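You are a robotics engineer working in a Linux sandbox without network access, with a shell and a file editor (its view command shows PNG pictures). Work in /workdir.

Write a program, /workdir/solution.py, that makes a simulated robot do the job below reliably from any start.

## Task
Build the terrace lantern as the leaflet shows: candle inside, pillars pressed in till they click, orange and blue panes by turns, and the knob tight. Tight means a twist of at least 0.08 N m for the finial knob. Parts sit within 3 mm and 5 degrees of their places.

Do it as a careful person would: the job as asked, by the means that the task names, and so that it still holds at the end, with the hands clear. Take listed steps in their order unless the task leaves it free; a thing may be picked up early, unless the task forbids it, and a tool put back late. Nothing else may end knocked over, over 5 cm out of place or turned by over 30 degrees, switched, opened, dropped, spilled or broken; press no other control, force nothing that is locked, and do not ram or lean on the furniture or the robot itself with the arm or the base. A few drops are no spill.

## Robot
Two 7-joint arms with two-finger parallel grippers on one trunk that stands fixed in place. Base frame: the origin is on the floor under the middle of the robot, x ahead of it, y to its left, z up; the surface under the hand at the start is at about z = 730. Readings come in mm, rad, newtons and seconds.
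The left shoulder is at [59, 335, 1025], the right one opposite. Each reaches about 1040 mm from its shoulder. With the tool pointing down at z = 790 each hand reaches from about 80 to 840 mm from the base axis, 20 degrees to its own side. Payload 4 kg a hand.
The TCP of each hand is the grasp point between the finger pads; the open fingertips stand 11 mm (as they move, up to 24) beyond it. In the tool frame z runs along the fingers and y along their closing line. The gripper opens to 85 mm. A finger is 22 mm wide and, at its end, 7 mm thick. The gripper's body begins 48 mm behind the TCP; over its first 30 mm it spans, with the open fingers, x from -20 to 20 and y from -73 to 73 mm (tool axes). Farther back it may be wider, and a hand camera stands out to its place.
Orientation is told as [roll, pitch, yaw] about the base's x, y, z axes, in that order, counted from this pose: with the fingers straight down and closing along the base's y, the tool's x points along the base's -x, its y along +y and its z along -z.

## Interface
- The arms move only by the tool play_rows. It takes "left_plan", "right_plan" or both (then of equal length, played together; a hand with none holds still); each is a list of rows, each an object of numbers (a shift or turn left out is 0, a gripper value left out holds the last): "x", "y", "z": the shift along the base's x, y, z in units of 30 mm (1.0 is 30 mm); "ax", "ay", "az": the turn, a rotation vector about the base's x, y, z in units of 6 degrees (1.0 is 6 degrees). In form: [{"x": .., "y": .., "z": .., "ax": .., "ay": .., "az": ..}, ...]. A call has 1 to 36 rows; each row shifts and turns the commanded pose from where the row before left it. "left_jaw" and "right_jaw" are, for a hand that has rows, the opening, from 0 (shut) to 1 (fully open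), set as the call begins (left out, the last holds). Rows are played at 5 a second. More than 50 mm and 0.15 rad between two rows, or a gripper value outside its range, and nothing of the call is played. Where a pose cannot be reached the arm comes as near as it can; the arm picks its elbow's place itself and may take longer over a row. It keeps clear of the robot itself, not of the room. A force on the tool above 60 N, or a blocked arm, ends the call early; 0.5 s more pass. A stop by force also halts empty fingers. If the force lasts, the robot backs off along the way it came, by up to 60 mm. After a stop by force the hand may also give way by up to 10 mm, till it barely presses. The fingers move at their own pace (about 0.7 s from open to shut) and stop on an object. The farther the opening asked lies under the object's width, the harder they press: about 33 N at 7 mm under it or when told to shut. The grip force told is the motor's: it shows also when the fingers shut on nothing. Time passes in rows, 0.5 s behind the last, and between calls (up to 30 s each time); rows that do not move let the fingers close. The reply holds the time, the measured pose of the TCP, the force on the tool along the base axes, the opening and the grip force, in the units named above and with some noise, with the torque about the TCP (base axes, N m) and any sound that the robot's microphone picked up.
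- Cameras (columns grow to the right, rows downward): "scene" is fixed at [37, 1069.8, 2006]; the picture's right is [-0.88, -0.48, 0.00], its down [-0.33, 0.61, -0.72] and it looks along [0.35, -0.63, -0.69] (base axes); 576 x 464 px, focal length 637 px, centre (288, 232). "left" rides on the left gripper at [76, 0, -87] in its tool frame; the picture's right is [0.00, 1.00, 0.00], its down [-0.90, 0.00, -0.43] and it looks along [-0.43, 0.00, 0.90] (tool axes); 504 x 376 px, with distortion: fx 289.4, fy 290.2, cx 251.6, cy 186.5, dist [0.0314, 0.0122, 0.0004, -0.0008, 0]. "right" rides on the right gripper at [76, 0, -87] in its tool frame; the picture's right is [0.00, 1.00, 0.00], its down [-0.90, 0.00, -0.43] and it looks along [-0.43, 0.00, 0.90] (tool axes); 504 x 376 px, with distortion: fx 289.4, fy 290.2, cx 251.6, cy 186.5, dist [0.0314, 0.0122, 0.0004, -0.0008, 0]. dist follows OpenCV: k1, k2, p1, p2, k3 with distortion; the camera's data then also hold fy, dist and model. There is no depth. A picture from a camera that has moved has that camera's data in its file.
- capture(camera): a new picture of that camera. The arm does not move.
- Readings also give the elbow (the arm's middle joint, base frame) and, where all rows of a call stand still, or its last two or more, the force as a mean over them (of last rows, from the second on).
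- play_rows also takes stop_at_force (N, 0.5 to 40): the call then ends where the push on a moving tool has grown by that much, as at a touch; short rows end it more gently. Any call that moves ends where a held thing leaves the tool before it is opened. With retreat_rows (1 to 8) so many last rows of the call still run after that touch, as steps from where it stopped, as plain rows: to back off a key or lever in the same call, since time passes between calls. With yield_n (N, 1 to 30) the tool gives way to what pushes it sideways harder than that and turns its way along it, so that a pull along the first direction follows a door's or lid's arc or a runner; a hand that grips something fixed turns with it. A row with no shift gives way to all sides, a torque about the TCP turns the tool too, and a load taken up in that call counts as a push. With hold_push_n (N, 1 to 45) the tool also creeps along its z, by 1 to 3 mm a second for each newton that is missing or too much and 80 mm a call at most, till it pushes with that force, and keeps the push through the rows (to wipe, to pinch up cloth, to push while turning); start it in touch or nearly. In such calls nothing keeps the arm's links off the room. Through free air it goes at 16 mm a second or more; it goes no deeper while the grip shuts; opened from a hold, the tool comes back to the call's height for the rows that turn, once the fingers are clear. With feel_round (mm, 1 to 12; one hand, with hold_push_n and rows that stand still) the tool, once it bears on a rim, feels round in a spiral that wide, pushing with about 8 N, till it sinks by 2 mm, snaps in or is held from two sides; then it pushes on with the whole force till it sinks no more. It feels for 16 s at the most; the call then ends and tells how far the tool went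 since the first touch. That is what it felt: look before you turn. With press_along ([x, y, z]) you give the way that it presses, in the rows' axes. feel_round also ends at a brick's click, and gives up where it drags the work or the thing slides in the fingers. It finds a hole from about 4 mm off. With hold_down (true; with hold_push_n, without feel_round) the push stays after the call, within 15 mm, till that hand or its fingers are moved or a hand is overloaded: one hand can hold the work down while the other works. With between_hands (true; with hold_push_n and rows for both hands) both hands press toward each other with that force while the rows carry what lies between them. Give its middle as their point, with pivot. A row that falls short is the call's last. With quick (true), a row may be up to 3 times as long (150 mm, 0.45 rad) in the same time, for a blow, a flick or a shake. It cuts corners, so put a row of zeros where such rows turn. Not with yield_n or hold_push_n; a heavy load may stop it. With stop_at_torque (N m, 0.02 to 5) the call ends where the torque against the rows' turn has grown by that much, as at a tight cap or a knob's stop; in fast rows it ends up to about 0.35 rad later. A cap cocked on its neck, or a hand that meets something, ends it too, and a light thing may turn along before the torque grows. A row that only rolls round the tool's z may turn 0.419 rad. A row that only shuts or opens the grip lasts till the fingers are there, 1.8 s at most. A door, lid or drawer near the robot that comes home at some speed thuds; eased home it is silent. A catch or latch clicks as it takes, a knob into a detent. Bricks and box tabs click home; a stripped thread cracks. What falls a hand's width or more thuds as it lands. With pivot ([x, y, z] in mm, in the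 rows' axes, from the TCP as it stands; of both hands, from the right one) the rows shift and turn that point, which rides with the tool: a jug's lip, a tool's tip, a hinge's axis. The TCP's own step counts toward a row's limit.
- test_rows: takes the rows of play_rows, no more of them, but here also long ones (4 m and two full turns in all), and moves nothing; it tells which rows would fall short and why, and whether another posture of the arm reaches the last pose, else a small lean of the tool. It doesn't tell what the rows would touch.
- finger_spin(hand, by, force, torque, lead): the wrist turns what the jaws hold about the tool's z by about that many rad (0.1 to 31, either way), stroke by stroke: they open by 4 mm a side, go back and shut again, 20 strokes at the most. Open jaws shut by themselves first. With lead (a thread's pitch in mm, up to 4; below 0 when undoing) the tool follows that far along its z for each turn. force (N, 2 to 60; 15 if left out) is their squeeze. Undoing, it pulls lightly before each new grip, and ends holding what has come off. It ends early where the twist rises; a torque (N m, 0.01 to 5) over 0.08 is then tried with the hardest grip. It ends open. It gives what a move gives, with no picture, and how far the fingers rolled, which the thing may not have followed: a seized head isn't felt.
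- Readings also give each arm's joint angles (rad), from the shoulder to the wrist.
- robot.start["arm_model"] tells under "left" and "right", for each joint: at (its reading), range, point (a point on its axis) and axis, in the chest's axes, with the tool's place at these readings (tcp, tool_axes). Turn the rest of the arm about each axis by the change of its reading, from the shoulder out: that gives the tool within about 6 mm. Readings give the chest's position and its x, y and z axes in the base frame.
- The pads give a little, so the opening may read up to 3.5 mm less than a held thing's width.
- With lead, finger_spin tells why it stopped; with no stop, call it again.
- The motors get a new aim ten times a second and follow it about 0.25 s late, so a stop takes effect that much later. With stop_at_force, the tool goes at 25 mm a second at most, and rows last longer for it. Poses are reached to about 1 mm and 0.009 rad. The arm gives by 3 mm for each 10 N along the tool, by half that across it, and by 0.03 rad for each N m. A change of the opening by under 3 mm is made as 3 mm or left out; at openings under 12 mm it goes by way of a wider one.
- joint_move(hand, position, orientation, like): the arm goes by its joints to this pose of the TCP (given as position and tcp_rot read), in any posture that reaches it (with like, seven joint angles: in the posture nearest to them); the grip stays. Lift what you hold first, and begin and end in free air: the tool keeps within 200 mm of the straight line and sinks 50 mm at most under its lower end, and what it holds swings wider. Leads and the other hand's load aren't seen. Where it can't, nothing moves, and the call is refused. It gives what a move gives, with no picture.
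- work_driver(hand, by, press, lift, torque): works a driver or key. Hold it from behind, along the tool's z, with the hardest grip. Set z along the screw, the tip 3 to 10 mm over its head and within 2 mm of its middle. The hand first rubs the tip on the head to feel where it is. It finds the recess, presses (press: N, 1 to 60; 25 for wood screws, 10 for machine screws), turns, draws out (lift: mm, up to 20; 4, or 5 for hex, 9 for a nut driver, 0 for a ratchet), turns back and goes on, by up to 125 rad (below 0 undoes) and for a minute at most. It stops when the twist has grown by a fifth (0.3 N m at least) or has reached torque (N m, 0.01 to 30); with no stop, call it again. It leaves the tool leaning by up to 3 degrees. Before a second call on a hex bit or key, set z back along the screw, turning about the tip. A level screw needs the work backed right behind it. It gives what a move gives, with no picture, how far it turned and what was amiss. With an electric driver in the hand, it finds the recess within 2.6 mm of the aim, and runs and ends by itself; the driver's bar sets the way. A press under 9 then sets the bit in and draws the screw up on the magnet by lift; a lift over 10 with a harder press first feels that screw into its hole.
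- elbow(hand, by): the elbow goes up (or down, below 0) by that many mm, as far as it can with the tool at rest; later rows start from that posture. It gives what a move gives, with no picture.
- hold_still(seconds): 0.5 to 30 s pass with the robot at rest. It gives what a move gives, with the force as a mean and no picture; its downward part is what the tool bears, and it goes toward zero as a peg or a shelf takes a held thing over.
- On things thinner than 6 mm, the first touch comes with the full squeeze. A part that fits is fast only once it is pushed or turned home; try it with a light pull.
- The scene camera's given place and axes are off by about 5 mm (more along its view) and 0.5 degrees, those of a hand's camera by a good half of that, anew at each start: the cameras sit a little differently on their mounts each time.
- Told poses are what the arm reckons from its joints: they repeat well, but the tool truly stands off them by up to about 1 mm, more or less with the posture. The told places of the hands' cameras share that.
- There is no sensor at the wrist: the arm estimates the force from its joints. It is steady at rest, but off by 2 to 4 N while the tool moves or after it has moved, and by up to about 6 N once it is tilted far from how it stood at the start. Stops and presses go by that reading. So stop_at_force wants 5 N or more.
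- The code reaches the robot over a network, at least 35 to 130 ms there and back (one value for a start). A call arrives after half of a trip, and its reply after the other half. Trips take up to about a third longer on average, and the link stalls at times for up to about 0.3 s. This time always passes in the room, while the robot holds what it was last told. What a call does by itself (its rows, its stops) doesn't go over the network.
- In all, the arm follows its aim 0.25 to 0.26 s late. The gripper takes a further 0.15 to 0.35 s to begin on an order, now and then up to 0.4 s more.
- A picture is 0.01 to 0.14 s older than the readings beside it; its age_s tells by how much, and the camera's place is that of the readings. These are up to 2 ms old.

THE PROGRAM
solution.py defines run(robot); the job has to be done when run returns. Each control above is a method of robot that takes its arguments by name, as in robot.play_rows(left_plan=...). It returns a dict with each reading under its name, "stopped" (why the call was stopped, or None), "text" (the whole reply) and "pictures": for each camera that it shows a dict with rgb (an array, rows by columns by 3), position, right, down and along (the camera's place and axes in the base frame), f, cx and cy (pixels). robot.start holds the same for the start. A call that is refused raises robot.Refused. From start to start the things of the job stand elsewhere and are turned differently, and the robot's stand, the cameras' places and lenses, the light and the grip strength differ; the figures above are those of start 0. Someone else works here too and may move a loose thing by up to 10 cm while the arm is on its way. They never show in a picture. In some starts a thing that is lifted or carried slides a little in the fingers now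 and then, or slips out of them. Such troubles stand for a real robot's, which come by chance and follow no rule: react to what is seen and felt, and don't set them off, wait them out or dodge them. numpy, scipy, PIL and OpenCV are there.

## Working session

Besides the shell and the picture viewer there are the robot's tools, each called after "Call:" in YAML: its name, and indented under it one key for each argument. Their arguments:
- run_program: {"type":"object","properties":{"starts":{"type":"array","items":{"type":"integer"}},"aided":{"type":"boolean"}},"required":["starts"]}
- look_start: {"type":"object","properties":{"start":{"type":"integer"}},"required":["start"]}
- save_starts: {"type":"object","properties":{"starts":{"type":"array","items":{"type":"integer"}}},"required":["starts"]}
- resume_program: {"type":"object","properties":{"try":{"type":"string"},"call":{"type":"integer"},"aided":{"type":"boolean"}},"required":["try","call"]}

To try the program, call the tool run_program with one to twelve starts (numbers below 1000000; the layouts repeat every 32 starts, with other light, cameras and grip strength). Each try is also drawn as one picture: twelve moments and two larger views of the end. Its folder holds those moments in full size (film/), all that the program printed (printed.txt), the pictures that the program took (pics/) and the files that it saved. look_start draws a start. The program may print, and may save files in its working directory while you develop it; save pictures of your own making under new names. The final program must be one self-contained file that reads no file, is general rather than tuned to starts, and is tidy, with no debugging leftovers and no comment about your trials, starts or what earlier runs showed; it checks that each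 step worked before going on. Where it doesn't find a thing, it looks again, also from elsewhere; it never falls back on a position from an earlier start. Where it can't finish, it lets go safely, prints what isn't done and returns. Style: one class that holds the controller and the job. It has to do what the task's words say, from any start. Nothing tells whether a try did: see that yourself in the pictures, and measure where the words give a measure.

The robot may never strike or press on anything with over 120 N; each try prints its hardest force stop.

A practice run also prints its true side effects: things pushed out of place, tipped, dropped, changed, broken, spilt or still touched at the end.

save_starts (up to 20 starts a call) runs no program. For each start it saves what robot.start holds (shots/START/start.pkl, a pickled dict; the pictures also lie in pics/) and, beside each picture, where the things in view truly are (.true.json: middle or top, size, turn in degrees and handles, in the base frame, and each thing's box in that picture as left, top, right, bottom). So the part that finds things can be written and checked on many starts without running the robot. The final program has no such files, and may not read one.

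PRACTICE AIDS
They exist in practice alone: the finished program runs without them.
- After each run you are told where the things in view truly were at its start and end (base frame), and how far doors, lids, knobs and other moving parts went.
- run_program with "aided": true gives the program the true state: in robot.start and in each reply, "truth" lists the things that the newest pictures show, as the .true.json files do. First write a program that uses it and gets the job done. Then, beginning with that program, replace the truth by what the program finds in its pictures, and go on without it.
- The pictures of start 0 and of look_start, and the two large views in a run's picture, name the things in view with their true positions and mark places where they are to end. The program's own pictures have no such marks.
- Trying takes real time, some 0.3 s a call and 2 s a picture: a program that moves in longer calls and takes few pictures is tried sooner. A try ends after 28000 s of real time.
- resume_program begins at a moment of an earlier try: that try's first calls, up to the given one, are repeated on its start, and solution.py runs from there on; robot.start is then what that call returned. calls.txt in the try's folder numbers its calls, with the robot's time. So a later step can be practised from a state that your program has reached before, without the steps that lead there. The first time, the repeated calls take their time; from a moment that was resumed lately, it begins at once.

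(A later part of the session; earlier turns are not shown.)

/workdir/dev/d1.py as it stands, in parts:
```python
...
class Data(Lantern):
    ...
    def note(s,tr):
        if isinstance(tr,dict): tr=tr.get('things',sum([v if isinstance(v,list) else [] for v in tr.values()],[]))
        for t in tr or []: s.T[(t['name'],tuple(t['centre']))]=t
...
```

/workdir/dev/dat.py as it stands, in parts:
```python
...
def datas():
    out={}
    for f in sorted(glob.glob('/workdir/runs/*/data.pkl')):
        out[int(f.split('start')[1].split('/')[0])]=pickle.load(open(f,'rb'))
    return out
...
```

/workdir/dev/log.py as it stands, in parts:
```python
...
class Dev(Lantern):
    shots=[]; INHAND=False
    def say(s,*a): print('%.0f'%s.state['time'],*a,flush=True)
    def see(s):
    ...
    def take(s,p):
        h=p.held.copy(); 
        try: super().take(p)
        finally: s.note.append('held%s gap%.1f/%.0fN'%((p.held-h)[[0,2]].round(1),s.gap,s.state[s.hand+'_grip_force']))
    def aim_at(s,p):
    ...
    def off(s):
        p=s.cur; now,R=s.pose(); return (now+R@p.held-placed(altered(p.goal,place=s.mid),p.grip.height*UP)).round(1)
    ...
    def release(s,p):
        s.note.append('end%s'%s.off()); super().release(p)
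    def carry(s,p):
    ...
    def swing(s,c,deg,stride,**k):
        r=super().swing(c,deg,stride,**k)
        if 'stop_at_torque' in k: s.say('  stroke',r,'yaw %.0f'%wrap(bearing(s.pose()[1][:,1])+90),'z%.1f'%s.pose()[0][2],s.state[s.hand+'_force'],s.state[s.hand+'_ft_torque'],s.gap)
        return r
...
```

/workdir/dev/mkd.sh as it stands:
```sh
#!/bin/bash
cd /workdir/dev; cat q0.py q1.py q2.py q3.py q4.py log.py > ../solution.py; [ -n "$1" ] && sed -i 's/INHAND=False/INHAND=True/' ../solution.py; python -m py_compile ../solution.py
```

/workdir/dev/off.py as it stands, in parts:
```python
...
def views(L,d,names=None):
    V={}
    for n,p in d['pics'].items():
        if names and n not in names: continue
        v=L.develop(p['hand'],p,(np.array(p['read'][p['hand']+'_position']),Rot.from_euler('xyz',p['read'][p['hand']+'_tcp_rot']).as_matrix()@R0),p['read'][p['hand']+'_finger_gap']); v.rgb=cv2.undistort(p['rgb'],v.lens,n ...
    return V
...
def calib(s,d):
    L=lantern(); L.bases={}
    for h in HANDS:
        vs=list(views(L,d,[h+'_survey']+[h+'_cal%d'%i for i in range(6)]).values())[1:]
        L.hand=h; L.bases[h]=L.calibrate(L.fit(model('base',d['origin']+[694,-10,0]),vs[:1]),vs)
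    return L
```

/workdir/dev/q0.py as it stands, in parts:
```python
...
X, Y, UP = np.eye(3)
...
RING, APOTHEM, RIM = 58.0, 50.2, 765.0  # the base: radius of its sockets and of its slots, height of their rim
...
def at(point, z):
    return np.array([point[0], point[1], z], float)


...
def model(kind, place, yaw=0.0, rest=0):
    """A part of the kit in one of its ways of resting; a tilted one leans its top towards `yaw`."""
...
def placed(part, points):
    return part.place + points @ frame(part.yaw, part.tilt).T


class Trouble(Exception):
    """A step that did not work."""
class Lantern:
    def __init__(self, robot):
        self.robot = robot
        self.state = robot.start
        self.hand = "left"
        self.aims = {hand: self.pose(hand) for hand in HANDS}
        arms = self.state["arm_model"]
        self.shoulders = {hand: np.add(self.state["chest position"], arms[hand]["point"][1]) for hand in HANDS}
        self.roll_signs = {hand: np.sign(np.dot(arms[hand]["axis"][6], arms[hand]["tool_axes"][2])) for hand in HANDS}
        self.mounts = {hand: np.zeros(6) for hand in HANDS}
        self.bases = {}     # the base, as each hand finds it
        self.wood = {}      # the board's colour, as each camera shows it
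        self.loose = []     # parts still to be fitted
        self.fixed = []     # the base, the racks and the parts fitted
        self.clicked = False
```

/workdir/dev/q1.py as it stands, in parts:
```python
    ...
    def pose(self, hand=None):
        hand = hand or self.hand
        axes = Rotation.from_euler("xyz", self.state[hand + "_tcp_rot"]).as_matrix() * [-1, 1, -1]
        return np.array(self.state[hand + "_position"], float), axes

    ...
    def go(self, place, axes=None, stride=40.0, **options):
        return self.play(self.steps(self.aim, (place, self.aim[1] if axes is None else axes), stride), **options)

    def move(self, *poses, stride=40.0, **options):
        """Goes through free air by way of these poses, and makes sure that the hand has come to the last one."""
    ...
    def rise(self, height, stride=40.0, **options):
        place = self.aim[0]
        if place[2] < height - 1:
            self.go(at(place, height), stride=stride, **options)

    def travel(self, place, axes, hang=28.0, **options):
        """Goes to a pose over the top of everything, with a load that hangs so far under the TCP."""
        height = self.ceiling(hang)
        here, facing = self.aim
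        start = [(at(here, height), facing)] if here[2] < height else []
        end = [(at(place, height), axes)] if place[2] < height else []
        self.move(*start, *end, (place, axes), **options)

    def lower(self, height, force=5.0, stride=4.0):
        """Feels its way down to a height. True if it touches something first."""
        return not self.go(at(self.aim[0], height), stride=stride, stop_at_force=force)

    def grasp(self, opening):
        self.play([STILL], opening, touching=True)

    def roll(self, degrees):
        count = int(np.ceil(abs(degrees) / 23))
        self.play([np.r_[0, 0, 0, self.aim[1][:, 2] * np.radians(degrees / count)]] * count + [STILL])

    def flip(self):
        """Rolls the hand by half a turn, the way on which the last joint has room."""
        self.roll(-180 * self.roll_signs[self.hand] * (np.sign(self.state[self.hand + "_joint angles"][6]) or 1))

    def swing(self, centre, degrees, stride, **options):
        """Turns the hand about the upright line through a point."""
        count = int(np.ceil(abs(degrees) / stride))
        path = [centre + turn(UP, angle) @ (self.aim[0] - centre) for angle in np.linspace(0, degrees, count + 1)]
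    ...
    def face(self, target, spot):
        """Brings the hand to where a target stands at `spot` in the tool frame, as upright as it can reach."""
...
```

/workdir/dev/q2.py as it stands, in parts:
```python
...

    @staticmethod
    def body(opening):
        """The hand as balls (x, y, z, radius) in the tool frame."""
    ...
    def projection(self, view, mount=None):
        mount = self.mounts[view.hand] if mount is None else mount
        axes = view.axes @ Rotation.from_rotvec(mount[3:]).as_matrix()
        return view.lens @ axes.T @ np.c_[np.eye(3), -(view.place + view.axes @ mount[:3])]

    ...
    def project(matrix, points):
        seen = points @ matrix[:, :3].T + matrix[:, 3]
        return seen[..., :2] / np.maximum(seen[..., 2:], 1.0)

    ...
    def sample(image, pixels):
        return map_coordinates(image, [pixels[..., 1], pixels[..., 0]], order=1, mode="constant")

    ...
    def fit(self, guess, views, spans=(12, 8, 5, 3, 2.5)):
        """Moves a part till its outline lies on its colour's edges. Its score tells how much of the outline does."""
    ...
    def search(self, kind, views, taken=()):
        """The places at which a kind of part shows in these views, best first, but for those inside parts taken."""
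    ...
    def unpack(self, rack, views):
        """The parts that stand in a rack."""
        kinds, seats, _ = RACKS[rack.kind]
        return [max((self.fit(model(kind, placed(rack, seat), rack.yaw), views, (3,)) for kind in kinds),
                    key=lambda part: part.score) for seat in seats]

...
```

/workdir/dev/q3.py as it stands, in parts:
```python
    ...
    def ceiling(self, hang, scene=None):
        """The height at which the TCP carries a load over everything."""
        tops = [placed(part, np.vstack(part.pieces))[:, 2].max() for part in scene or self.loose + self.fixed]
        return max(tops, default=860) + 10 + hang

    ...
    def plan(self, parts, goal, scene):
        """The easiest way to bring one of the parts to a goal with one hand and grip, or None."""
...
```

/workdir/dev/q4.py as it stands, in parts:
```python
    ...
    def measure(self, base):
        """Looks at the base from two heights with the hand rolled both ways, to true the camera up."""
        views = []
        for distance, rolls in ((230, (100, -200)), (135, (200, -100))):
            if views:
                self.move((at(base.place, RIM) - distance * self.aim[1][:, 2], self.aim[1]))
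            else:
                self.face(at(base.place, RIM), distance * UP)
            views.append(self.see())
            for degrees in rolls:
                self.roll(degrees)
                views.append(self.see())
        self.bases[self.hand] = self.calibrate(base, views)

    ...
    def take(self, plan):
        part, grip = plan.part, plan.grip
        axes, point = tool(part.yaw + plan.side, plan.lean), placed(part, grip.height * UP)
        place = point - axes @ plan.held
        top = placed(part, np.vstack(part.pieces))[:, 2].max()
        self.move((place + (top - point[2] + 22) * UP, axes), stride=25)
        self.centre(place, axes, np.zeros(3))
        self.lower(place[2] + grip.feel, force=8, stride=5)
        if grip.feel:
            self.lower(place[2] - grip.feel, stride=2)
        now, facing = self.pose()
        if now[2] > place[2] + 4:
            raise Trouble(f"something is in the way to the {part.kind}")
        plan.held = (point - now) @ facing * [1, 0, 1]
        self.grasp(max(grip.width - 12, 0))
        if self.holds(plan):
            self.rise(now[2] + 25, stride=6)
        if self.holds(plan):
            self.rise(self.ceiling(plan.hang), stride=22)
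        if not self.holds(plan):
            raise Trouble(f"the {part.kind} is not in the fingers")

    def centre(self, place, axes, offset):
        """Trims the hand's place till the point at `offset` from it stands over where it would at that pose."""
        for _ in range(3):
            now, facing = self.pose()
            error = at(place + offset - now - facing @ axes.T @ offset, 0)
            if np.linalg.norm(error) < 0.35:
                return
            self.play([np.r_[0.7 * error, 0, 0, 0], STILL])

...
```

```bash
cd /workdir/runs/017_start20; head -12 printed.txt | cut -c1-260; tail -22 calls.txt | cut -c1-220; ls pics | tail -3; cat pics/$(ls pics | grep json | tail -1) | head -c 700
```

```text
26 base left [794.3  89.5 755. ] 0.07 [1.4 3.  2.6]
49 base right [794.1  90.4 755. ] -0.12 [-1.1 -1.6  2.3]
54 found roof(872,-112,y14,t0,s0.89) cup(622,346,y0,t0,s0.99) cand(799,365,y0,t0,s0.79) cowl(617,150,y181,t41,s1.00) knob(627,44,y30,t90,s0.98) ppppppbobboo 0.67
90 cup l-15/20>-15/20 #16 d[-0.9 -0.3] s0.82 held[ 0.3 -0.2] gap39.9/40N true[([-1.1, 0.5, 0.1], 1)] end[-0.  -0.4  0.4]
116 cand l0/20>-15/20 #18 d[ 0.1 -1. ] s0.83 held[ 0.7 -0.5] gap30.0/40N true[([-0.4, 0.2, 0.5], 0)] end[ 0.1 -0.2  0.2]
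144 ~knob l-150/0>-30/0 #20 d[-1.7  1.4] s0.91 held[-0.4 -0.8] gap23.8/40N true[] end[-0.8  1.   1.2]
172 pill l-30/30>-15/30 #22 d[-0.1 -1.1] s0.96 held[ 0.4 -0.2] gap9.9/39N true[([-0.2, 0.3, -0.1], 0)] in[0.1 0.1 1.4] end[ 1.  -0.2  0.2]
200 pill l-30/30>-15/30 #24 d[ 0.3 -1.4] s0.96 held[-0.4 -0.1] gap9.9/39N true[([-0.5, 0.2, 0.7], 0)] in[ 0.6 -0.   0.6] end[ 0.6 -0.2 -0.4]
226 pill l-30/25>-30/25 #26 d[-0.1 -1.1] s0.82 held[ 0.3 -0.6] gap9.9/40N true[([-0.6, -0.1, 0.0], 1)] in[-0.1 -0.2  1. ] end[ 0.4 -0.4 -0.1]
254 pill l-30/20>-15/20 #28 d[ 0.6 -1.4] s0.74 held[ 0.5 -0.3] gap9.9/40N true[([-1.2, -0.2, -0.7], 0)] in[-0.2  0.5  1. ] end[ 0.7 -0.1  0. ]
281 pill l-30/25>-30/25 #30 d[ 0.2 -1.1] s0.93 held[ 0.1 -0.3] gap9.9/40N true[([-1.1, 0.9, -1.2], 0)] in[0.4 0.2 1.8] end[ 0.4 -0.2  0.6]
307     ! l [738.2 119.6 845.7] ['the left tool went since the first touch: [-0.5, -0.1, -11.6]', 'stopped in row 2 (left hand): it sank and bears again, or is held from two sides; the commanded pose is now th']
370 569.4 s play_rows
371 571.9 s play_rows
372 574.3 s play_rows
373 574.4 s capture
374 575.3 s play_rows
375 579.0 s play_rows
376 580.4 s play_rows
377 581.9 s play_rows
378 582.9 s play_rows
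379 583.9 s play_rows
380 583.9 s capture
381 585.7 s play_rows
382 587.0 s play_rows
383 588.0 s play_rows
384 591.8 s play_rows
385 594.6 s play_rows
386 595.3 s play_rows
387 596.1 s play_rows
388 596.9 s play_rows
389 598.0 s play_rows
390 599.0 s play_rows
391 602.1 s play_rows
419_left.png
426_left.json
426_left.png
{"position": [705.4, 176.3, 982.8], "right": [0.704, 0.7102, 0.0012], "down": [0.2941, -0.2933, 0.9097], "along": [0.6464, -0.64, -0.4154], "f": 289.4, "cx": 251.6, "cy": 186.5, "fy": 290.2, "dist": [0.0314, 0.0122, 0.0004, -0.0008, 0], "model": "radial", "age_s": 0.089}
```

View /workdir/runs/017_start20/film.png

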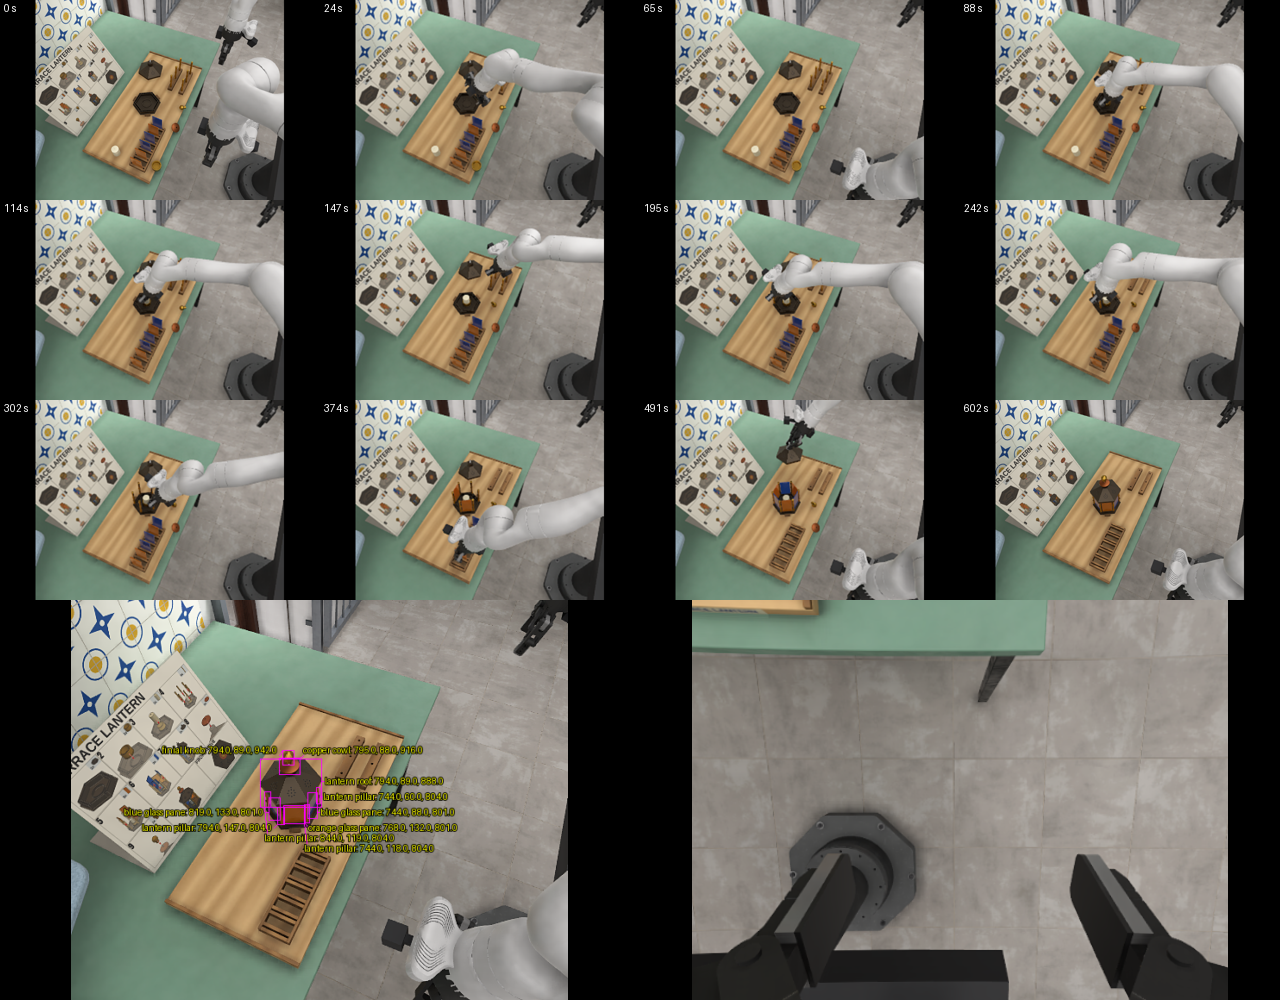

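```bash
cd /workdir/dev
python - <<'E'
s=open('q2.py').read()
a=s.index("        return [max((self.fit(model(kind, placed(rack, seat)"); b=s.index("    @staticmethod\n    def sockets")
s=s[:a]+'''
        def shows(part):
            top = placed(part, part.pieces[0][part.pieces[0][:, 2] > 0] * [0, 0.5, 1])
            return sum(self.sample(view.maps[part.colour] * view.free, self.project(self.projection(view), top)).sum() for view in views)

        return [self.fit(max((model(kind, placed(rack, seat), rack.yaw) for kind in kinds), key=shows), views, (3,)) for seat in seats]

'''+s[b:]
open('q2.py','w').write(s)
s=open('q1.py').read()
a=s.index("    def travel("); b=s.index("    def lower(")
s=s[:a]+'''    def travel(self, place, axes, hang=28.0, **options):
        """Goes to a pose over the top of everything, with a load that hangs so far under the TCP."""
        height = self.ceiling(hang)
        (here, facing), over = self.aim, (at(place, max(place[2], height)), axes)
        try:
            self.move(*[(at(here, height), facing)] * int(here[2] < height - 1), over, **options)
        except Trouble:
            self.unwind(axes, hang)
            self.move(over, **options)
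        if place[2] < height:
            self.move((place, axes), **options)

    def unwind(self, axes, hang):
        """Takes the hand to free air and turns the arm's joints back to their plain posture there."""
        place = at(self.shoulders[self.hand] * [0, 0.8, 0] + 540 * X, self.ceiling(hang) + 70)
        self.rise(place[2] - 60, stride=25)
        self.go(place, stride=25)
        angles = Rotation.from_matrix(axes * [-1, 1, -1]).as_euler("xyz")
        try:
            self.state = self.robot.joint_move(hand=self.hand, position=place.tolist(), orientation=angles.tolist(),
                                               like=self.postures[self.hand])
        except self.robot.Refused as refusal:
            raise Trouble("the arm cannot be turned back") from refusal
        self.aims[self.hand] = self.pose()

'''+s[b:]
s=s.replace("        for _ in range(3):\n            place, axes = self.pose()\n            if np.linalg.norm(place - poses[-1][0])","        for _ in range(3):\n            place, axes = self.pose()\n            if np.linalg.norm(place - poses[-1][0])")
open('q1.py','w').write(s)
s=open('q0.py').read()
s=s.replace("        self.bases = {} ","        self.postures = {}  # each arm's joint angles as it faces the base\n        self.bases = {} ")
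open('q0.py','w').write(s)
s=open('q4.py').read()
s=s.replace("                self.face(at(base.place, RIM), distance * UP)\n","                self.face(at(base.place, RIM), distance * UP)\n                self.postures[self.hand] = self.state[self.hand + \"_joint angles\"]\n")
s=s.replace('''        now, facing = self.pose()
        if now[2] > place[2] + 4:
            raise Trouble(f"something is in the way to the {part.kind}")
        plan.held = (point - now) @ facing * [1, 0, 1]
        self.grasp(max(grip.width - 12, 0))
''','''        if self.pose()[0][2] > place[2] + 4:
            raise Trouble(f"something is in the way to the {part.kind}")
        self.grasp(max(grip.width - 12, 0))
        now, facing = self.pose()
        plan.held = (point - now) @ facing * [1, 0, 1]
''')
open('q4.py','w').write(s)
s=open('log.py').read()
s=s.replace("def say(s,*a): print('%.0f'%s.state['time'],*a,flush=True)","""def say(s,*a): print('%.0f'%s.state['time'],*a,file=open('log.txt','a'),flush=True)
    def q(s): return 'q'+','.join('%.1f'%a for a in np.array(s.state[s.hand+'_joint angles'])[[2,4,5,6]])
    def unwind(s,a,h):
        s.say('  UNWIND',s.q()); super().unwind(a,h); s.say('  ->',s.q(),s.gap)
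    def flip(s):
        q=s.q(); super().flip(); s.say('  flip',q,s.q())""")
s=s.replace("        try: super().take(p)\n","        s.note.append(s.q())\n        try: super().take(p)\n").replace("s.note.append('end%s'%s.off())","s.note.append('end%s %s'%(s.off(),s.q()))")
s=s.replace("s.state[s.hand+'_ft_torque'],s.gap)","s.state[s.hand+'_ft_torque'],s.gap,s.q())")
open('log.py','w').write(s)
E
cat > g12.py <<'E'
from off import *
for s,d in datas().items():
    L=calib(s,d); vs=list(views(L,d,['left_survey','right_survey']).values())
    R=L.search('pane rack',vs)[:3]; C=[L.unpack(r,vs) for r in R]
    print(s,[(''.join(p.kind[0] for p in c),round(min(p.score for p in c),2)) for c in C])
E
python g12.py; ./mkd.sh 1
```

```text
20 [('bobboo', np.float64(0.72)), ('obbooo', np.float64(0.0)), ('bbobbo', np.float64(0.1))]
3 [('bobboo', np.float64(0.78)), ('bbobbo', np.float64(0.09))]
100 [('bobboo', np.float64(0.53)), ('bbobbo', np.float64(0.12)), ('obbobb', np.float64(0.17))]
101 [('bobboo', np.float64(0.66)), ('bbobbo', np.float64(0.19)), ('obbooo', np.float64(0.0))]
102 [('bobboo', np.float64(0.72)), ('bbobbo', np.float64(0.1)), ('obbooo', np.float64(0.0))]
103 [('bobboo', np.float64(0.66)), ('bbobbo', np.float64(0.08)), ('obbooo', np.float64(0.0))]
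109 [('bobboo', np.float64(0.7)), ('bbobbo', np.float64(0.09)), ('obbooo', np.float64(0.0))]
110 [('bobboo', np.float64(0.78)), ('bbobbo', np.float64(0.1)), ('obbooo', np.float64(0.0))]
115 [('bobboo', np.float64(0.5)), ('bbobbo', np.float64(0.07)), ('obbooo', np.float64(0.0))]
119 [('bobboo', np.float64(0.71)), ('bbobbo', np.float64(0.08)), ('obbooo', np.float64(0.0))]
122 [('bobboo', np.float64(0.66)), ('bbobbo', np.float64(0.13)), ('obbooo', np.float64(0.0))]
123 [('bobboo', np.float64(0.69)), ('bbobbo', np.float64(0.09)), ('obbobb', np.float64(0.11))]
125 [('bobboo', np.float64(0.76)), ('bbobbo', np.float64(0.09)), ('obbooo', np.float64(0.0))]
96 [('bobboo', np.float64(0.67)), ('bbobbo', np.float64(0.02)), ('obbooo', np.float64(0.0))]
```

Call:
run_program:
  starts: [1,20,100,101,109,123]
  aided: true

```text
start 1: the program ran to its end; ended at 470 s after 296 calls; force stops 0; side effects: none; picture: runs/018_start1/film.png
truly, at the start (base frame, mm): candle cup middle [699.0, 190.0, 756.0], turned -90.0 degrees; candle middle [699.0, 265.0, 770.0], turned -90.0 degrees; orange glass pane middle [589.0, 280.0, 797.0], turned 0.0 degrees; blue glass pane middle [589.0, 204.0, 797.0], turned 0.0 degrees; orange glass pane middle [589.0, 242.0, 797.0], turned 0.0 degrees; blue glass pane middle [589.0, 166.0, 797.0], turned 0.0 degrees; orange glass pane middle [589.0, 128.0, 797.0], turned 0.0 degrees; blue glass pane middle [589.0, 90.0, 797.0], turned 0.0 degrees; lantern roof middle [734.0, -225.0, 786.0], turned -90.0 degrees; copper cowl middle [521.0, -99.0, 749.0], turned 0.0 degrees; lantern pillar middle [564.0, -145.0, 799.0], turned -90.0 degrees; lantern pillar middle [564.0, -205.0, 799.0], turned -90.0 degrees; lantern pillar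 middle [564.0, -265.0, 799.0], turned -90.0 degrees; lantern pillar middle [624.0, -145.0, 799.0], turned -90.0 degrees; lantern pillar middle [624.0, -205.0, 799.0], turned -90.0 degrees; lantern pillar middle [624.0, -265.0, 799.0], turned -90.0 degrees
truly, at the end (base frame, mm): orange glass pane middle [571.0, 280.0, 785.0], turned 0.0 degrees; blue glass pane middle [589.0, 204.0, 797.0], turned 0.0 degrees; orange glass pane middle [746.0, -9.0, 801.0], turned 92.0 degrees; blue glass pane middle [589.0, 166.0, 797.0], turned 0.0 degrees; blue glass pane middle [589.0, 90.0, 797.0], turned 0.0 degrees; lantern roof middle [734.0, -225.0, 786.0], turned -90.0 degrees; copper cowl middle [521.0, -99.0, 749.0], turned 0.0 degrees; lantern pillar middle [696.0, -68.0, 804.0], turned -73.0 degrees; lantern pillar middle [745.0, -38.0, 804.0], turned -73.0 degrees
Not done: orange pane, blue pane, blue pane, blue pane, roof, cowl, knob, tightening the knob (the orange pane is not in the fingers).

start 20: the program ran to its end; ended at 936 s after 591 calls; force stops 0; side effects: none; picture: runs/018_start20/film.png
truly, at the start (base frame, mm): candle cup middle [620.0, 347.0, 756.0], turned 79.0 degrees; candle middle [799.0, 365.0, 770.0], turned -90.0 degrees; orange glass pane middle [689.0, 380.0, 797.0], turned 0.0 degrees; blue glass pane middle [689.0, 304.0, 797.0], turned 0.0 degrees; orange glass pane middle [689.0, 342.0, 797.0], turned 0.0 degrees; blue glass pane middle [689.0, 266.0, 797.0], turned 0.0 degrees; orange glass pane middle [689.0, 228.0, 797.0], turned 0.0 degrees; blue glass pane middle [689.0, 190.0, 797.0], turned 0.0 degrees; lantern roof middle [871.0, -112.0, 786.0], turned -76.0 degrees; copper cowl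 middle [614.0, 150.0, 747.0], turned -17.0 degrees; lantern pillar middle [664.0, -45.0, 799.0], turned -90.0 degrees; lantern pillar middle [664.0, -105.0, 799.0], turned -90.0 degrees; lantern pillar middle [664.0, -165.0, 799.0], turned -90.0 degrees; lantern pillar middle [724.0, -45.0, 799.0], turned -90.0 degrees; lantern pillar middle [724.0, -105.0, 799.0], turned -90.0 degrees; lantern pillar middle [724.0, -165.0, 799.0], turned -90.0 degrees
truly, at the end (base frame, mm): orange glass pane middle [769.0, 133.0, 801.0], turned 29.0 degrees; blue glass pane middle [744.0, 90.0, 801.0], turned -91.0 degrees; blue glass pane middle [820.0, 133.0, 801.0], turned -31.0 degrees; lantern roof middle [794.0, 89.0, 888.0], turned -91.0 degrees; copper cowl middle [794.0, 89.0, 916.0], turned 16.0 degrees; lantern pillar middle [795.0, 148.0, 804.0], turned -76.0 degrees; lantern pillar middle [743.0, 62.0, 804.0], turned -91.0 degrees; lantern pillar middle [845.0, 118.0, 804.0], turned -76.0 degrees; lantern pillar middle [744.0, 120.0, 804.0], turned -76.0 degrees; finial knob middle [794.0, 89.0, 936.0], turned 25.0 degrees

start 100: the program ran to its end; ended at 657 s after 442 calls; force stops 0; side effects: none; picture: runs/018_start100/film.png
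truly, at the start (base frame, mm): candle cup middle [520.0, 31.0, 756.0], turned 83.0 degrees; candle middle [699.0, 215.0, 770.0], turned -90.0 degrees; orange glass pane middle [589.0, 230.0, 797.0], turned 0.0 degrees; blue glass pane middle [589.0, 154.0, 797.0], turned 0.0 degrees; orange glass pane middle [589.0, 192.0, 797.0], turned 0.0 degrees; blue glass pane middle [589.0, 116.0, 797.0], turned 0.0 degrees; orange glass pane middle [589.0, 78.0, 797.0], turned 0.0 degrees; blue glass pane middle [589.0, 40.0, 797.0], turned 0.0 degrees; lantern roof middle [734.0, -275.0, 786.0], turned -90.0 degrees; copper cowl middle [510.0, -161.0, 745.0], turned 51.0 degrees; lantern pillar middle [564.0, -195.0, 799.0], turned -90.0 degrees; lantern pillar middle [564.0, -255.0, 799.0], turned -90.0 degrees; lantern pillar middle [564.0, -315.0, 799.0], turned -90.0 degrees; lantern pillar middle [624.0, -195.0, 799.0], turned -90.0 degrees; lantern pillar middle [624.0, -255.0, 799.0], turned -90.0 degrees; lantern pillar middle [624.0, -315.0, 799.0], turned -90.0 degrees
truly, at the end (base frame, mm): candle cup middle [694.0, -60.0, 760.0], turned 84.0 degrees; candle middle [694.0, -61.0, 778.0], turned -106.0 degrees; blue glass pane middle [644.0, -61.0, 801.0], turned 90.0 degrees; orange glass pane middle [668.0, -103.0, 801.0], turned -30.0 degrees; lantern roof middle [695.0, -60.0, 888.0], turned -90.0 degrees; copper cowl middle [695.0, -60.0, 916.0], turned 74.0 degrees; lantern pillar middle [644.0, -31.0, 804.0], turned -90.0 degrees; lantern pillar middle [644.0, -89.0, 804.0], turned -90.0 degrees; lantern pillar middle [694.0, -118.0, 804.0], turned -74.0 degrees; finial knob middle [695.0, -60.0, 940.0], turned -160.0 degrees

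start 101: the program crashed; ended at 755 s after 476 calls; force stops 0; side effects: lantern pane5 broken; picture: runs/018_start101/film.png
truly, at the start (base frame, mm): candle cup middle [509.0, 269.0, 750.0], turned -168.0 degrees; candle middle [699.0, 315.0, 770.0], turned -90.0 degrees; orange glass pane middle [589.0, 330.0, 797.0], turned 0.0 degrees; blue glass pane middle [589.0, 254.0, 797.0], turned 0.0 degrees; orange glass pane middle [589.0, 292.0, 797.0], turned 0.0 degrees; blue glass pane middle [589.0, 216.0, 797.0], turned 0.0 degrees; orange glass pane middle [589.0, 178.0, 797.0], turned 0.0 degrees; blue glass pane middle [589.0, 140.0, 797.0], turned 0.0 degrees; lantern roof middle [750.0, -206.0, 786.0], turned -71.0 degrees; copper cowl middle [510.0, 123.0, 745.0], turned 143.0 degrees; lantern pillar middle [564.0, -95.0, 799.0], turned -90.0 degrees; lantern pillar middle [564.0, -155.0, 799.0], turned -90.0 degrees; lantern pillar middle [564.0, -215.0, 799.0], turned -90.0 degrees; lantern pillar middle [624.0, -95.0, 799.0], turned -90.0 degrees; lantern pillar middle [624.0, -155.0, 799.0], turned -90.0 degrees; lantern pillar middle [624.0, -215.0, 799.0], turned -90.0 degrees
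truly, at the end (base frame, mm): candle cup middle [693.0, 39.0, 760.0], turned -136.0 degrees; candle middle [694.0, 39.0, 778.0], turned -106.0 degrees; orange glass pane middle [744.0, 40.0, 801.0], turned -91.0 degrees; blue glass pane middle [591.0, 194.0, 766.0], turned 0.0 degrees; orange glass pane middle [668.0, -3.0, 801.0], turned -30.0 degrees; blue glass pane middle [719.0, 83.0, 801.0], turned -31.0 degrees; orange glass pane middle [669.0, 83.0, 801.0], turned 29.0 degrees; blue glass pane middle [-10202.0, -9298.0, -59994.0], turned 92.0 degrees; lantern roof middle [750.0, -206.0, 786.0], turned -71.0 degrees; copper cowl middle [509.0, 123.0, 745.0], turned 143.0 degrees; lantern pillar middle [693.0, -18.0, 804.0], turned -79.0 degrees; lantern pillar middle [643.0, 11.0, 804.0], turned -90.0 degrees; lantern pillar middle [644.0, 69.0, 804.0], turned -91.0 degrees; lantern pillar middle [744.0, 10.0, 804.0], turned -91.0 degrees; lantern pillar middle [744.0, 68.0, 804.0], turned -106.0 degrees; lantern pillar middle [694.0, 98.0, 804.0], turned -75.0 degrees
Traceback (most recent call last):
  File "solution.py", line 1014, in run
    Dev(robot).run()
    ~~~~~~~~~~~~~~^^
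  File "solution.py", line 1011, in run
    try: super().run()
         ~~~~~~~~~~~^^
  File "solution.py", line 934, in run
    plan = self.bring(self.next_move, goal)
  File "solution.py", line 877, in bring
    plan = choose(*reasons)
  File "solution.py", line 620, in next_move
    plan = self.plan(parts[-3:], goal, scene) or self.stopover(parts[0], goal, scene, scene)
                                                               ~~~~~^^^
IndexError: list index out of range

start 109: the program ran to its end; ended at 848 s after 544 calls; force stops 0; side effects: none; picture: runs/018_start109/film.png
truly, at the start (base frame, mm): candle cup middle [559.0, 332.0, 751.0], turned 10.0 degrees; candle middle [749.0, 315.0, 770.0], turned -90.0 degrees; orange glass pane middle [639.0, 330.0, 797.0], turned 0.0 degrees; blue glass pane middle [639.0, 254.0, 797.0], turned 0.0 degrees; orange glass pane middle [639.0, 292.0, 797.0], turned 0.0 degrees; blue glass pane middle [639.0, 216.0, 797.0], turned 0.0 degrees; orange glass pane middle [639.0, 178.0, 797.0], turned 0.0 degrees; blue glass pane middle [639.0, 140.0, 797.0], turned 0.0 degrees; lantern roof middle [778.0, -214.0, 786.0], turned -157.0 degrees; copper cowl middle [749.0, 165.0, 749.0], turned -90.0 degrees; lantern pillar middle [614.0, -95.0, 799.0], turned -90.0 degrees; lantern pillar middle [614.0, -155.0, 799.0], turned -90.0 degrees; lantern pillar middle [614.0, -215.0, 799.0], turned -90.0 degrees; lantern pillar middle [674.0, -95.0, 799.0], turned -90.0 degrees; lantern pillar middle [674.0, -155.0, 799.0], turned -90.0 degrees; lantern pillar middle [674.0, -215.0, 799.0], turned -90.0 degrees
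truly, at the end (base frame, mm): candle cup middle [745.0, 40.0, 760.0], turned -7.0 degrees; orange glass pane middle [719.0, 83.0, 801.0], turned 30.0 degrees; blue glass pane middle [694.0, 40.0, 801.0], turned -90.0 degrees; orange glass pane middle [719.0, -4.0, 801.0], turned -30.0 degrees; blue glass pane middle [770.0, -4.0, 801.0], turned 30.0 degrees; orange glass pane middle [795.0, 39.0, 801.0], turned -90.0 degrees; blue glass pane middle [769.0, 84.0, 801.0], turned -30.0 degrees; lantern roof middle [554.0, 11.0, 763.0], turned 145.0 degrees; copper cowl middle [535.0, 8.0, 741.0], turned 117.0 degrees; lantern pillar middle [795.0, 11.0, 804.0], turned -90.0 degrees; lantern pillar middle [745.0, 98.0, 804.0], turned -75.0 degrees; lantern pillar middle [744.0, -18.0, 804.0], turned -75.0 degrees; lantern pillar middle [795.0, 69.0, 804.0], turned -90.0 degrees; lantern pillar middle [694.0, 69.0, 804.0], turned -90.0 degrees; lantern pillar middle [694.0, 11.0, 804.0], turned -75.0 degrees; finial knob middle [673.0, 71.0, 757.0], turned 75.0 degrees
Not done: knob, tightening the knob (the cowl does not show on the lantern).

start 123: the program crashed; ended at 461 s after 285 calls; force stops 0; side effects: none; picture: runs/018_start123/film.png
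truly, at the start (base frame, mm): candle cup middle [506.0, 181.0, 750.0], turned -100.0 degrees; candle middle [699.0, 215.0, 770.0], turned -90.0 degrees; orange glass pane middle [589.0, 230.0, 797.0], turned 0.0 degrees; blue glass pane middle [589.0, 154.0, 797.0], turned 0.0 degrees; orange glass pane middle [589.0, 192.0, 797.0], turned 0.0 degrees; blue glass pane middle [589.0, 116.0, 797.0], turned 0.0 degrees; orange glass pane middle [589.0, 78.0, 797.0], turned 0.0 degrees; blue glass pane middle [589.0, 40.0, 797.0], turned 0.0 degrees; lantern roof middle [734.0, -275.0, 786.0], turned -90.0 degrees; copper cowl middle [529.0, -64.0, 749.0], turned 114.0 degrees; lantern pillar middle [564.0, -195.0, 799.0], turned -90.0 degrees; lantern pillar middle [564.0, -255.0, 799.0], turned -90.0 degrees; lantern pillar middle [564.0, -315.0, 799.0], turned -90.0 degrees; lantern pillar middle [624.0, -195.0, 799.0], turned -90.0 degrees; lantern pillar middle [624.0, -255.0, 799.0], turned -90.0 degrees; lantern pillar middle [624.0, -315.0, 799.0], turned -90.0 degrees
truly, at the end (base frame, mm): candle cup middle [694.0, -61.0, 760.0], turned 31.0 degrees; candle middle [694.0, -60.0, 778.0], turned -106.0 degrees; orange glass pane middle [744.0, -60.0, 801.0], turned 90.0 degrees; blue glass pane middle [589.0, 154.0, 797.0], turned 0.0 degrees; orange glass pane middle [660.0, 112.0, 746.0], turned 13.0 degrees; blue glass pane middle [589.0, 116.0, 797.0], turned 0.0 degrees; orange glass pane middle [669.0, -17.0, 801.0], turned 30.0 degrees; blue glass pane middle [589.0, 40.0, 797.0], turned 0.0 degrees; lantern roof middle [734.0, -275.0, 786.0], turned -90.0 degrees; copper cowl middle [529.0, -64.0, 749.0], turned 114.0 degrees; lantern pillar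 middle [694.0, -118.0, 804.0], turned -90.0 degrees; lantern pillar middle [644.0, -31.0, 804.0], turned -90.0 degrees; lantern pillar middle [644.0, -89.0, 804.0], turned -90.0 degrees; lantern pillar middle [744.0, -31.0, 804.0], turned -75.0 degrees; lantern pillar middle [744.0, -89.0, 804.0], turned -90.0 degrees; lantern pillar middle [694.0, -2.0, 804.0], turned -59.0 degrees
Traceback (most recent call last):
  File "solution.py", line 1014, in run
    Dev(robot).run()
    ~~~~~~~~~~~~~~^^
  File "solution.py", line 1011, in run
    try: super().run()
         ~~~~~~~~~~~^^
  File "solution.py", line 934, in run
    plan = self.bring(self.next_move, goal)
  File "solution.py", line 877, in bring
    plan = choose(*reasons)
  File "solution.py", line 620, in next_move
    plan = self.plan(parts[-3:], goal, scene) or self.stopover(parts[0], goal, scene, scene)
                                                               ~~~~~^^^
IndexError: list index out of range
```

```bash
cd /workdir/runs; for s in 1 123 101; do echo == $s; grep -v "^[0-9]* pill\|flip\|base " 018_start$s/log.txt | cut -c1-250 | head -24; done
```

```text
== 1
52 found roof(733,-226,y0,t0,s0.90) cup(697,189,y0,t0,s0.91) cand(698,265,y0,t0,s0.95) cowl(520,-100,y0,t0,s1.00) knob(592,-50,y285,t90,s1.00) ppppppbobboo 0.51
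88 cup l-45/20>-30/20 #16 d[1.3 1.1] s0.95 q0.2,-0.6,0.7,1.1 held[-0.   0.3] gap38.8/25N true[([0.7, -0.4, -0.3], 0)] end[0.1 0.1 0. ] q0.4,-0.5,0.7,0.4
114 cand l-15/20>-30/20 #18 d[ 0.7 -0.2] s0.81 q0.4,-0.6,0.6,0.6 held[-0.5 -0.1] gap29.6/24N true[([0.5, -1.1, -1.6], 0)] end[0.2 0.7 1.5] q0.4,-0.5,0.7,0.3
268     ! l [638.5 -36.5 847. ] ['the left tool went since the first touch: [-0.4, 0.6, -1.3]']
328 oran r1/40>90/40 #32 d[1.  1.1] s0.96 q0.5,0.3,0.9,-1.2 held[ 0.2 -0.1] gap2.8/20N true[([0.2, -0.2, -0.3], 0)] end[0.1 0.3 0.9] q-1.1,0.4,1.2,1.3
356 oran r2/25>30/25 #34 d[1.  0.8] s0.93 q0.3,0.1,0.8,-0.9 held[-0.  -0.4] gap2.8/19N true[([1.1, -0.4, -4.7], 1)] RIM[ 0.6  0.2 19.7] felt:True end[0.4 0.2 5.2] q-0.0,0.0,0.6,-0.0
417 TROUBLE oran l1/20>-30/20 #36 d[-3.1  1.9] s0.88 q0.5,-0.4,0.5,0.3 held[-0.5  0.3] gap2.8/20N true[([3.8, -1.4, 0.2], 1)] RIM[-1.5 -1.  16.5] felt:False the orange pane does not go into its seat
429 TROUBLE oran l0/20>-30/20 #38 d[ 6.5 -0.5] s0.94 q0.5,-0.4,0.5,0.2 held[-0.1  1. ] gap0.0/20N the orange pane is not in the fingers
430   MOVED orange pane ['#39 d[8.9 0.4] s0.94']
438 TROUBLE oran l0/20>-30/20 #40 d[ 2.8 -0.3] s0.97 q0.5,-0.4,0.5,0.2 held[-0.2  0.1] gap0.0/19N the orange pane is not in the fingers
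450 TROUBLE oran l0/20>-30/20 #41 d[-0.1  0.1] s0.97 q0.5,-0.4,0.6,0.3 held[-0.2  0.1] gap0.0/20N the orange pane is not in the fingers
459 TROUBLE oran l0/20>-30/20 #42 d[-0.1 -0.2] s0.97 q0.5,-0.4,0.6,0.3 held[-0.2 -0.3] gap0.0/21N the orange pane is not in the fingers
467 TROUBLE oran l0/20>-30/20 #43 d[-0.1  0.2] s0.96 q0.5,-0.4,0.6,0.3 held[-0.3 -0.1] gap0.0/20N the orange pane is not in the fingers
470 END cpu 18
== 123
52 found roof(733,-277,y-0,t0,s0.91) cup(507,179,y177,t40,s0.87) cand(699,214,y0,t0,s0.97) cowl(528,-65,y0,t0,s1.00) knob(528,-168,y241,t90,s1.00) ppppppbobboo 0.59
88 ~cup r-3/55>42/15 #16 d[-1.7  0.8] s1.00 q0.7,0.7,0.6,-2.0 held[-0.7  0.5] gap39.0/35N true[([0.6, -0.7, -2.2], 6)] end[0.  0.2 4.3] q-0.6,0.6,1.1,-0.1
124 cup l-123/20>-30/20 #18 d[ 0.7 -0.5] s0.95 q-0.0,-0.3,1.4,2.1 held[ 0.2 -0.3] gap40.0/35N true[([0.0, 0.4, -0.8], 0)] end[ 0.3 -0.7  0.2] q0.4,-0.5,0.7,0.3
148 cand l-15/20>-30/20 #20 d[-0.2 -0.1] s0.78 q0.4,-0.6,0.6,0.5 held[-0.1 -0.1] gap30.1/35N true[([1.2, 0.5, -0.5], 0)] end[ 0.9 -0.7 -0.1] q0.4,-0.5,0.8,0.3
368 oran r1/35>90/35 #34 d[-0.4  2.7] s0.96 q-0.0,0.6,1.0,-1.3 held[ 0.3 -0.1] gap2.9/30N true[([0.9, 0.1, -2.7], 1)] end[0.8 0.4 3.4] q-1.1,0.5,1.2,1.2
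396 oran r1/25>30/25 #36 d[0.1 2. ] s0.90 q-0.1,0.5,0.8,-1.1 held[ 0.6 -0.6] gap2.9/30N true[([1.3, 0.5, 0.4], 0)] end[ 0.6  0.6 -0. ] q-0.5,0.6,0.6,-0.4
408     ! r [630.2   8.3 971.4] ['stopped in row 7 (right hand): the held thing left the tool; the commanded pose is now the measured one']
410 TROUBLE oran r0/25>-30/25 #38 d[-0.3  2.7] s0.87 q-0.2,0.6,1.1,-1.1 held[0. 0.] gap2.9/29N the orange pane has slipped out of the fingers
413   SEEK orange pane [588.12243825 192.21557614 797.        ]
416   FOUND [ 645. -103.  797.] y19 t0 s0.84
416   MOVED orange pane ['#40 d[0. 0.] s0.87']
420   SEEK orange pane [ 645.0286901  -102.92856823  797.        ]
460 TROUBLE oran r109/30>-30/30 the orange pane is not to be seen
460 END cpu 34
== 101
51 found roof(751,-207,y19,t0,s0.95) cup(509,267,y181,t42,s1.00) cand(698,315,y0,t0,s1.00) cowl(512,121,y182,t32,s1.00) knob(596,-18,y-3,t90,s0.97) ppppppbobboo 0.54
87 ~cup r1/50>31/8 #16 d[0. 1.] s1.00 q0.7,0.3,0.7,-1.5 held[0.2 0.3] gap39.5/38N true[([-0.1, 0.2, -0.2], 5)] end[ 0.6  0.9 -0. ] q0.0,0.0,0.8,-0.1
121     ! r [692.3  39.2 782. ] ['the right tool went since the first touch: [-1.3, 0.0, -0.9]']
133 TROUBLE cup r31/20>30/20 #18 d[ 0.4 -1.3] s0.80 q0.0,0.1,0.5,-0.2 held[ 0. -0.] gap38.8/38N true[([-1.1, -0.3, -1.8], 3)] RIM[0.4 0.3 2.8] felt:False the cup does not go into its seat
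169     ! r [692.3  39.3 781.2] ['the right tool went since the first touch: [-0.8, 0.5, -1.0]']
181 TROUBLE cup r31/20>30/20 #20 d[-1.4 -1.5] s0.79 q0.0,0.1,0.5,-0.2 held[ 0.2 -0.6] gap38.5/37N true[([-1.1, -0.2, -1.7], 3)] RIM[0.4 0.3 2.6] felt:False the cup does not go into its seat
202 cup r31/20>30/20 #22 d[-0.5 -1.2] s0.82 q-0.0,0.1,0.5,-0.2 held[ 0.8 -0.4] gap38.5/38N true[([-0.5, 0.2, 0.5], 0)] end[-0.4 -0.2  0.1] q-0.0,0.1,0.6,-0.0
236 cand l0/20>-15/20 #24 d[ 0.8 -0.9] s0.84 q0.4,-0.5,0.6,0.3 held[0.5 0.8] gap30.0/38N true[([0.3, -0.5, 0.4], 0)] end[ 0.1 -0.5  0. ] q0.4,-0.4,0.6,0.1
259     ! r [599.6 -17.7 896.8] ['heard: thud', 'stopped in row 5 (right hand): the held thing left the tool; the commanded pose is now the measured one']
259 TROUBLE ~knob r-3/6>150/6 #26 d[-0.2 -0. ] s1.00 q0.0,0.1,1.0,-0.6 held[-0.3  0.4] gap12.0/0N the knob is not in the fingers
459 oran l1/40>-90/40 #39 d[0.2 2.5] s0.99 q-0.3,-0.6,-0.3,0.6 held[-0.   0.6] gap2.8/33N true[([0.6, -0.7, 0.0], 0)] end[ 0.4 -0.6  0.4] q-0.4,-0.3,1.2,1.5
495 oran l-0/20>30/20 #41 d[0.1 1.1] s0.85 q0.5,-0.3,0.6,-0.1 held[ 0.1 -0.2] gap2.8/33N true[([-1.0, -1.2, -0.6], 0)] RIM[ 0.1  0.1 16.1] felt:True end[ 0.1 -0.2  0.2] q0.7,-0.3,0.9,-0.8
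519 oran l2/20>-30/20 #43 d[0.3 2.2] s0.84 q0.4,-0.3,0.5,0.1 held[ 0.1 -0.4] gap2.8/33N true[([0.4, 0.3, 0.3], 1)] end[ 0.4 -0.1  0.3] q0.2,-0.2,0.7,0.2
567 TROUBLE blue l0/25>-30/25 #45 d[-0.6  0.4] s0.97 q0.5,-0.2,0.4,-0.3 held[ 0.4 -0.3] gap2.8/33N true[([-1.4, -3.2, -14.1], 4)] RIM[ 0.2  0.4 14.6] felt:False the blue pane does not go into its seat
568     ! l [583.5 140.1 899.2] ['heard: crash']
568   SEEK blue pane [588.73153197 139.71032232 797.        ]
594   FOUND [862. -16. 797.] y-1 t0 s0.72
594   MOVED blue pane ['#55 d[0. 0.] s0.97']
621 blue l1/20>-30/20 #56 d[-0.3  0.4] s0.82 q0.5,-0.4,0.6,0.1 held[0.3 0.2] gap2.8/33N true[([0.5, 0.0, 0.1], 0)] end[1.4 0.4 0.1] q0.3,-0.4,0.8,0.5
675 TROUBLE blue l0/40>30/40 #58 d[-0.9  0.6] s0.99 q0.1,-0.5,-0.2,0.3 held[ 0.1 -0.6] gap2.8/33N true[([-1.8, 2.2, -17.6], 4)] RIM[-0.6 -0.6 18.4] felt:False the blue pane does not go into its seat
676   SEEK blue pane [588.35160206 253.75950068 797.        ]
710 TROUBLE blue l-0/40>30/40 the blue pane is not to be seen
717   SEEK blue pane [862.48721029 -16.05663204 797.        ]
755 TROUBLE blueE l-1/45>-60/45 the blue pane is not to be seen
```

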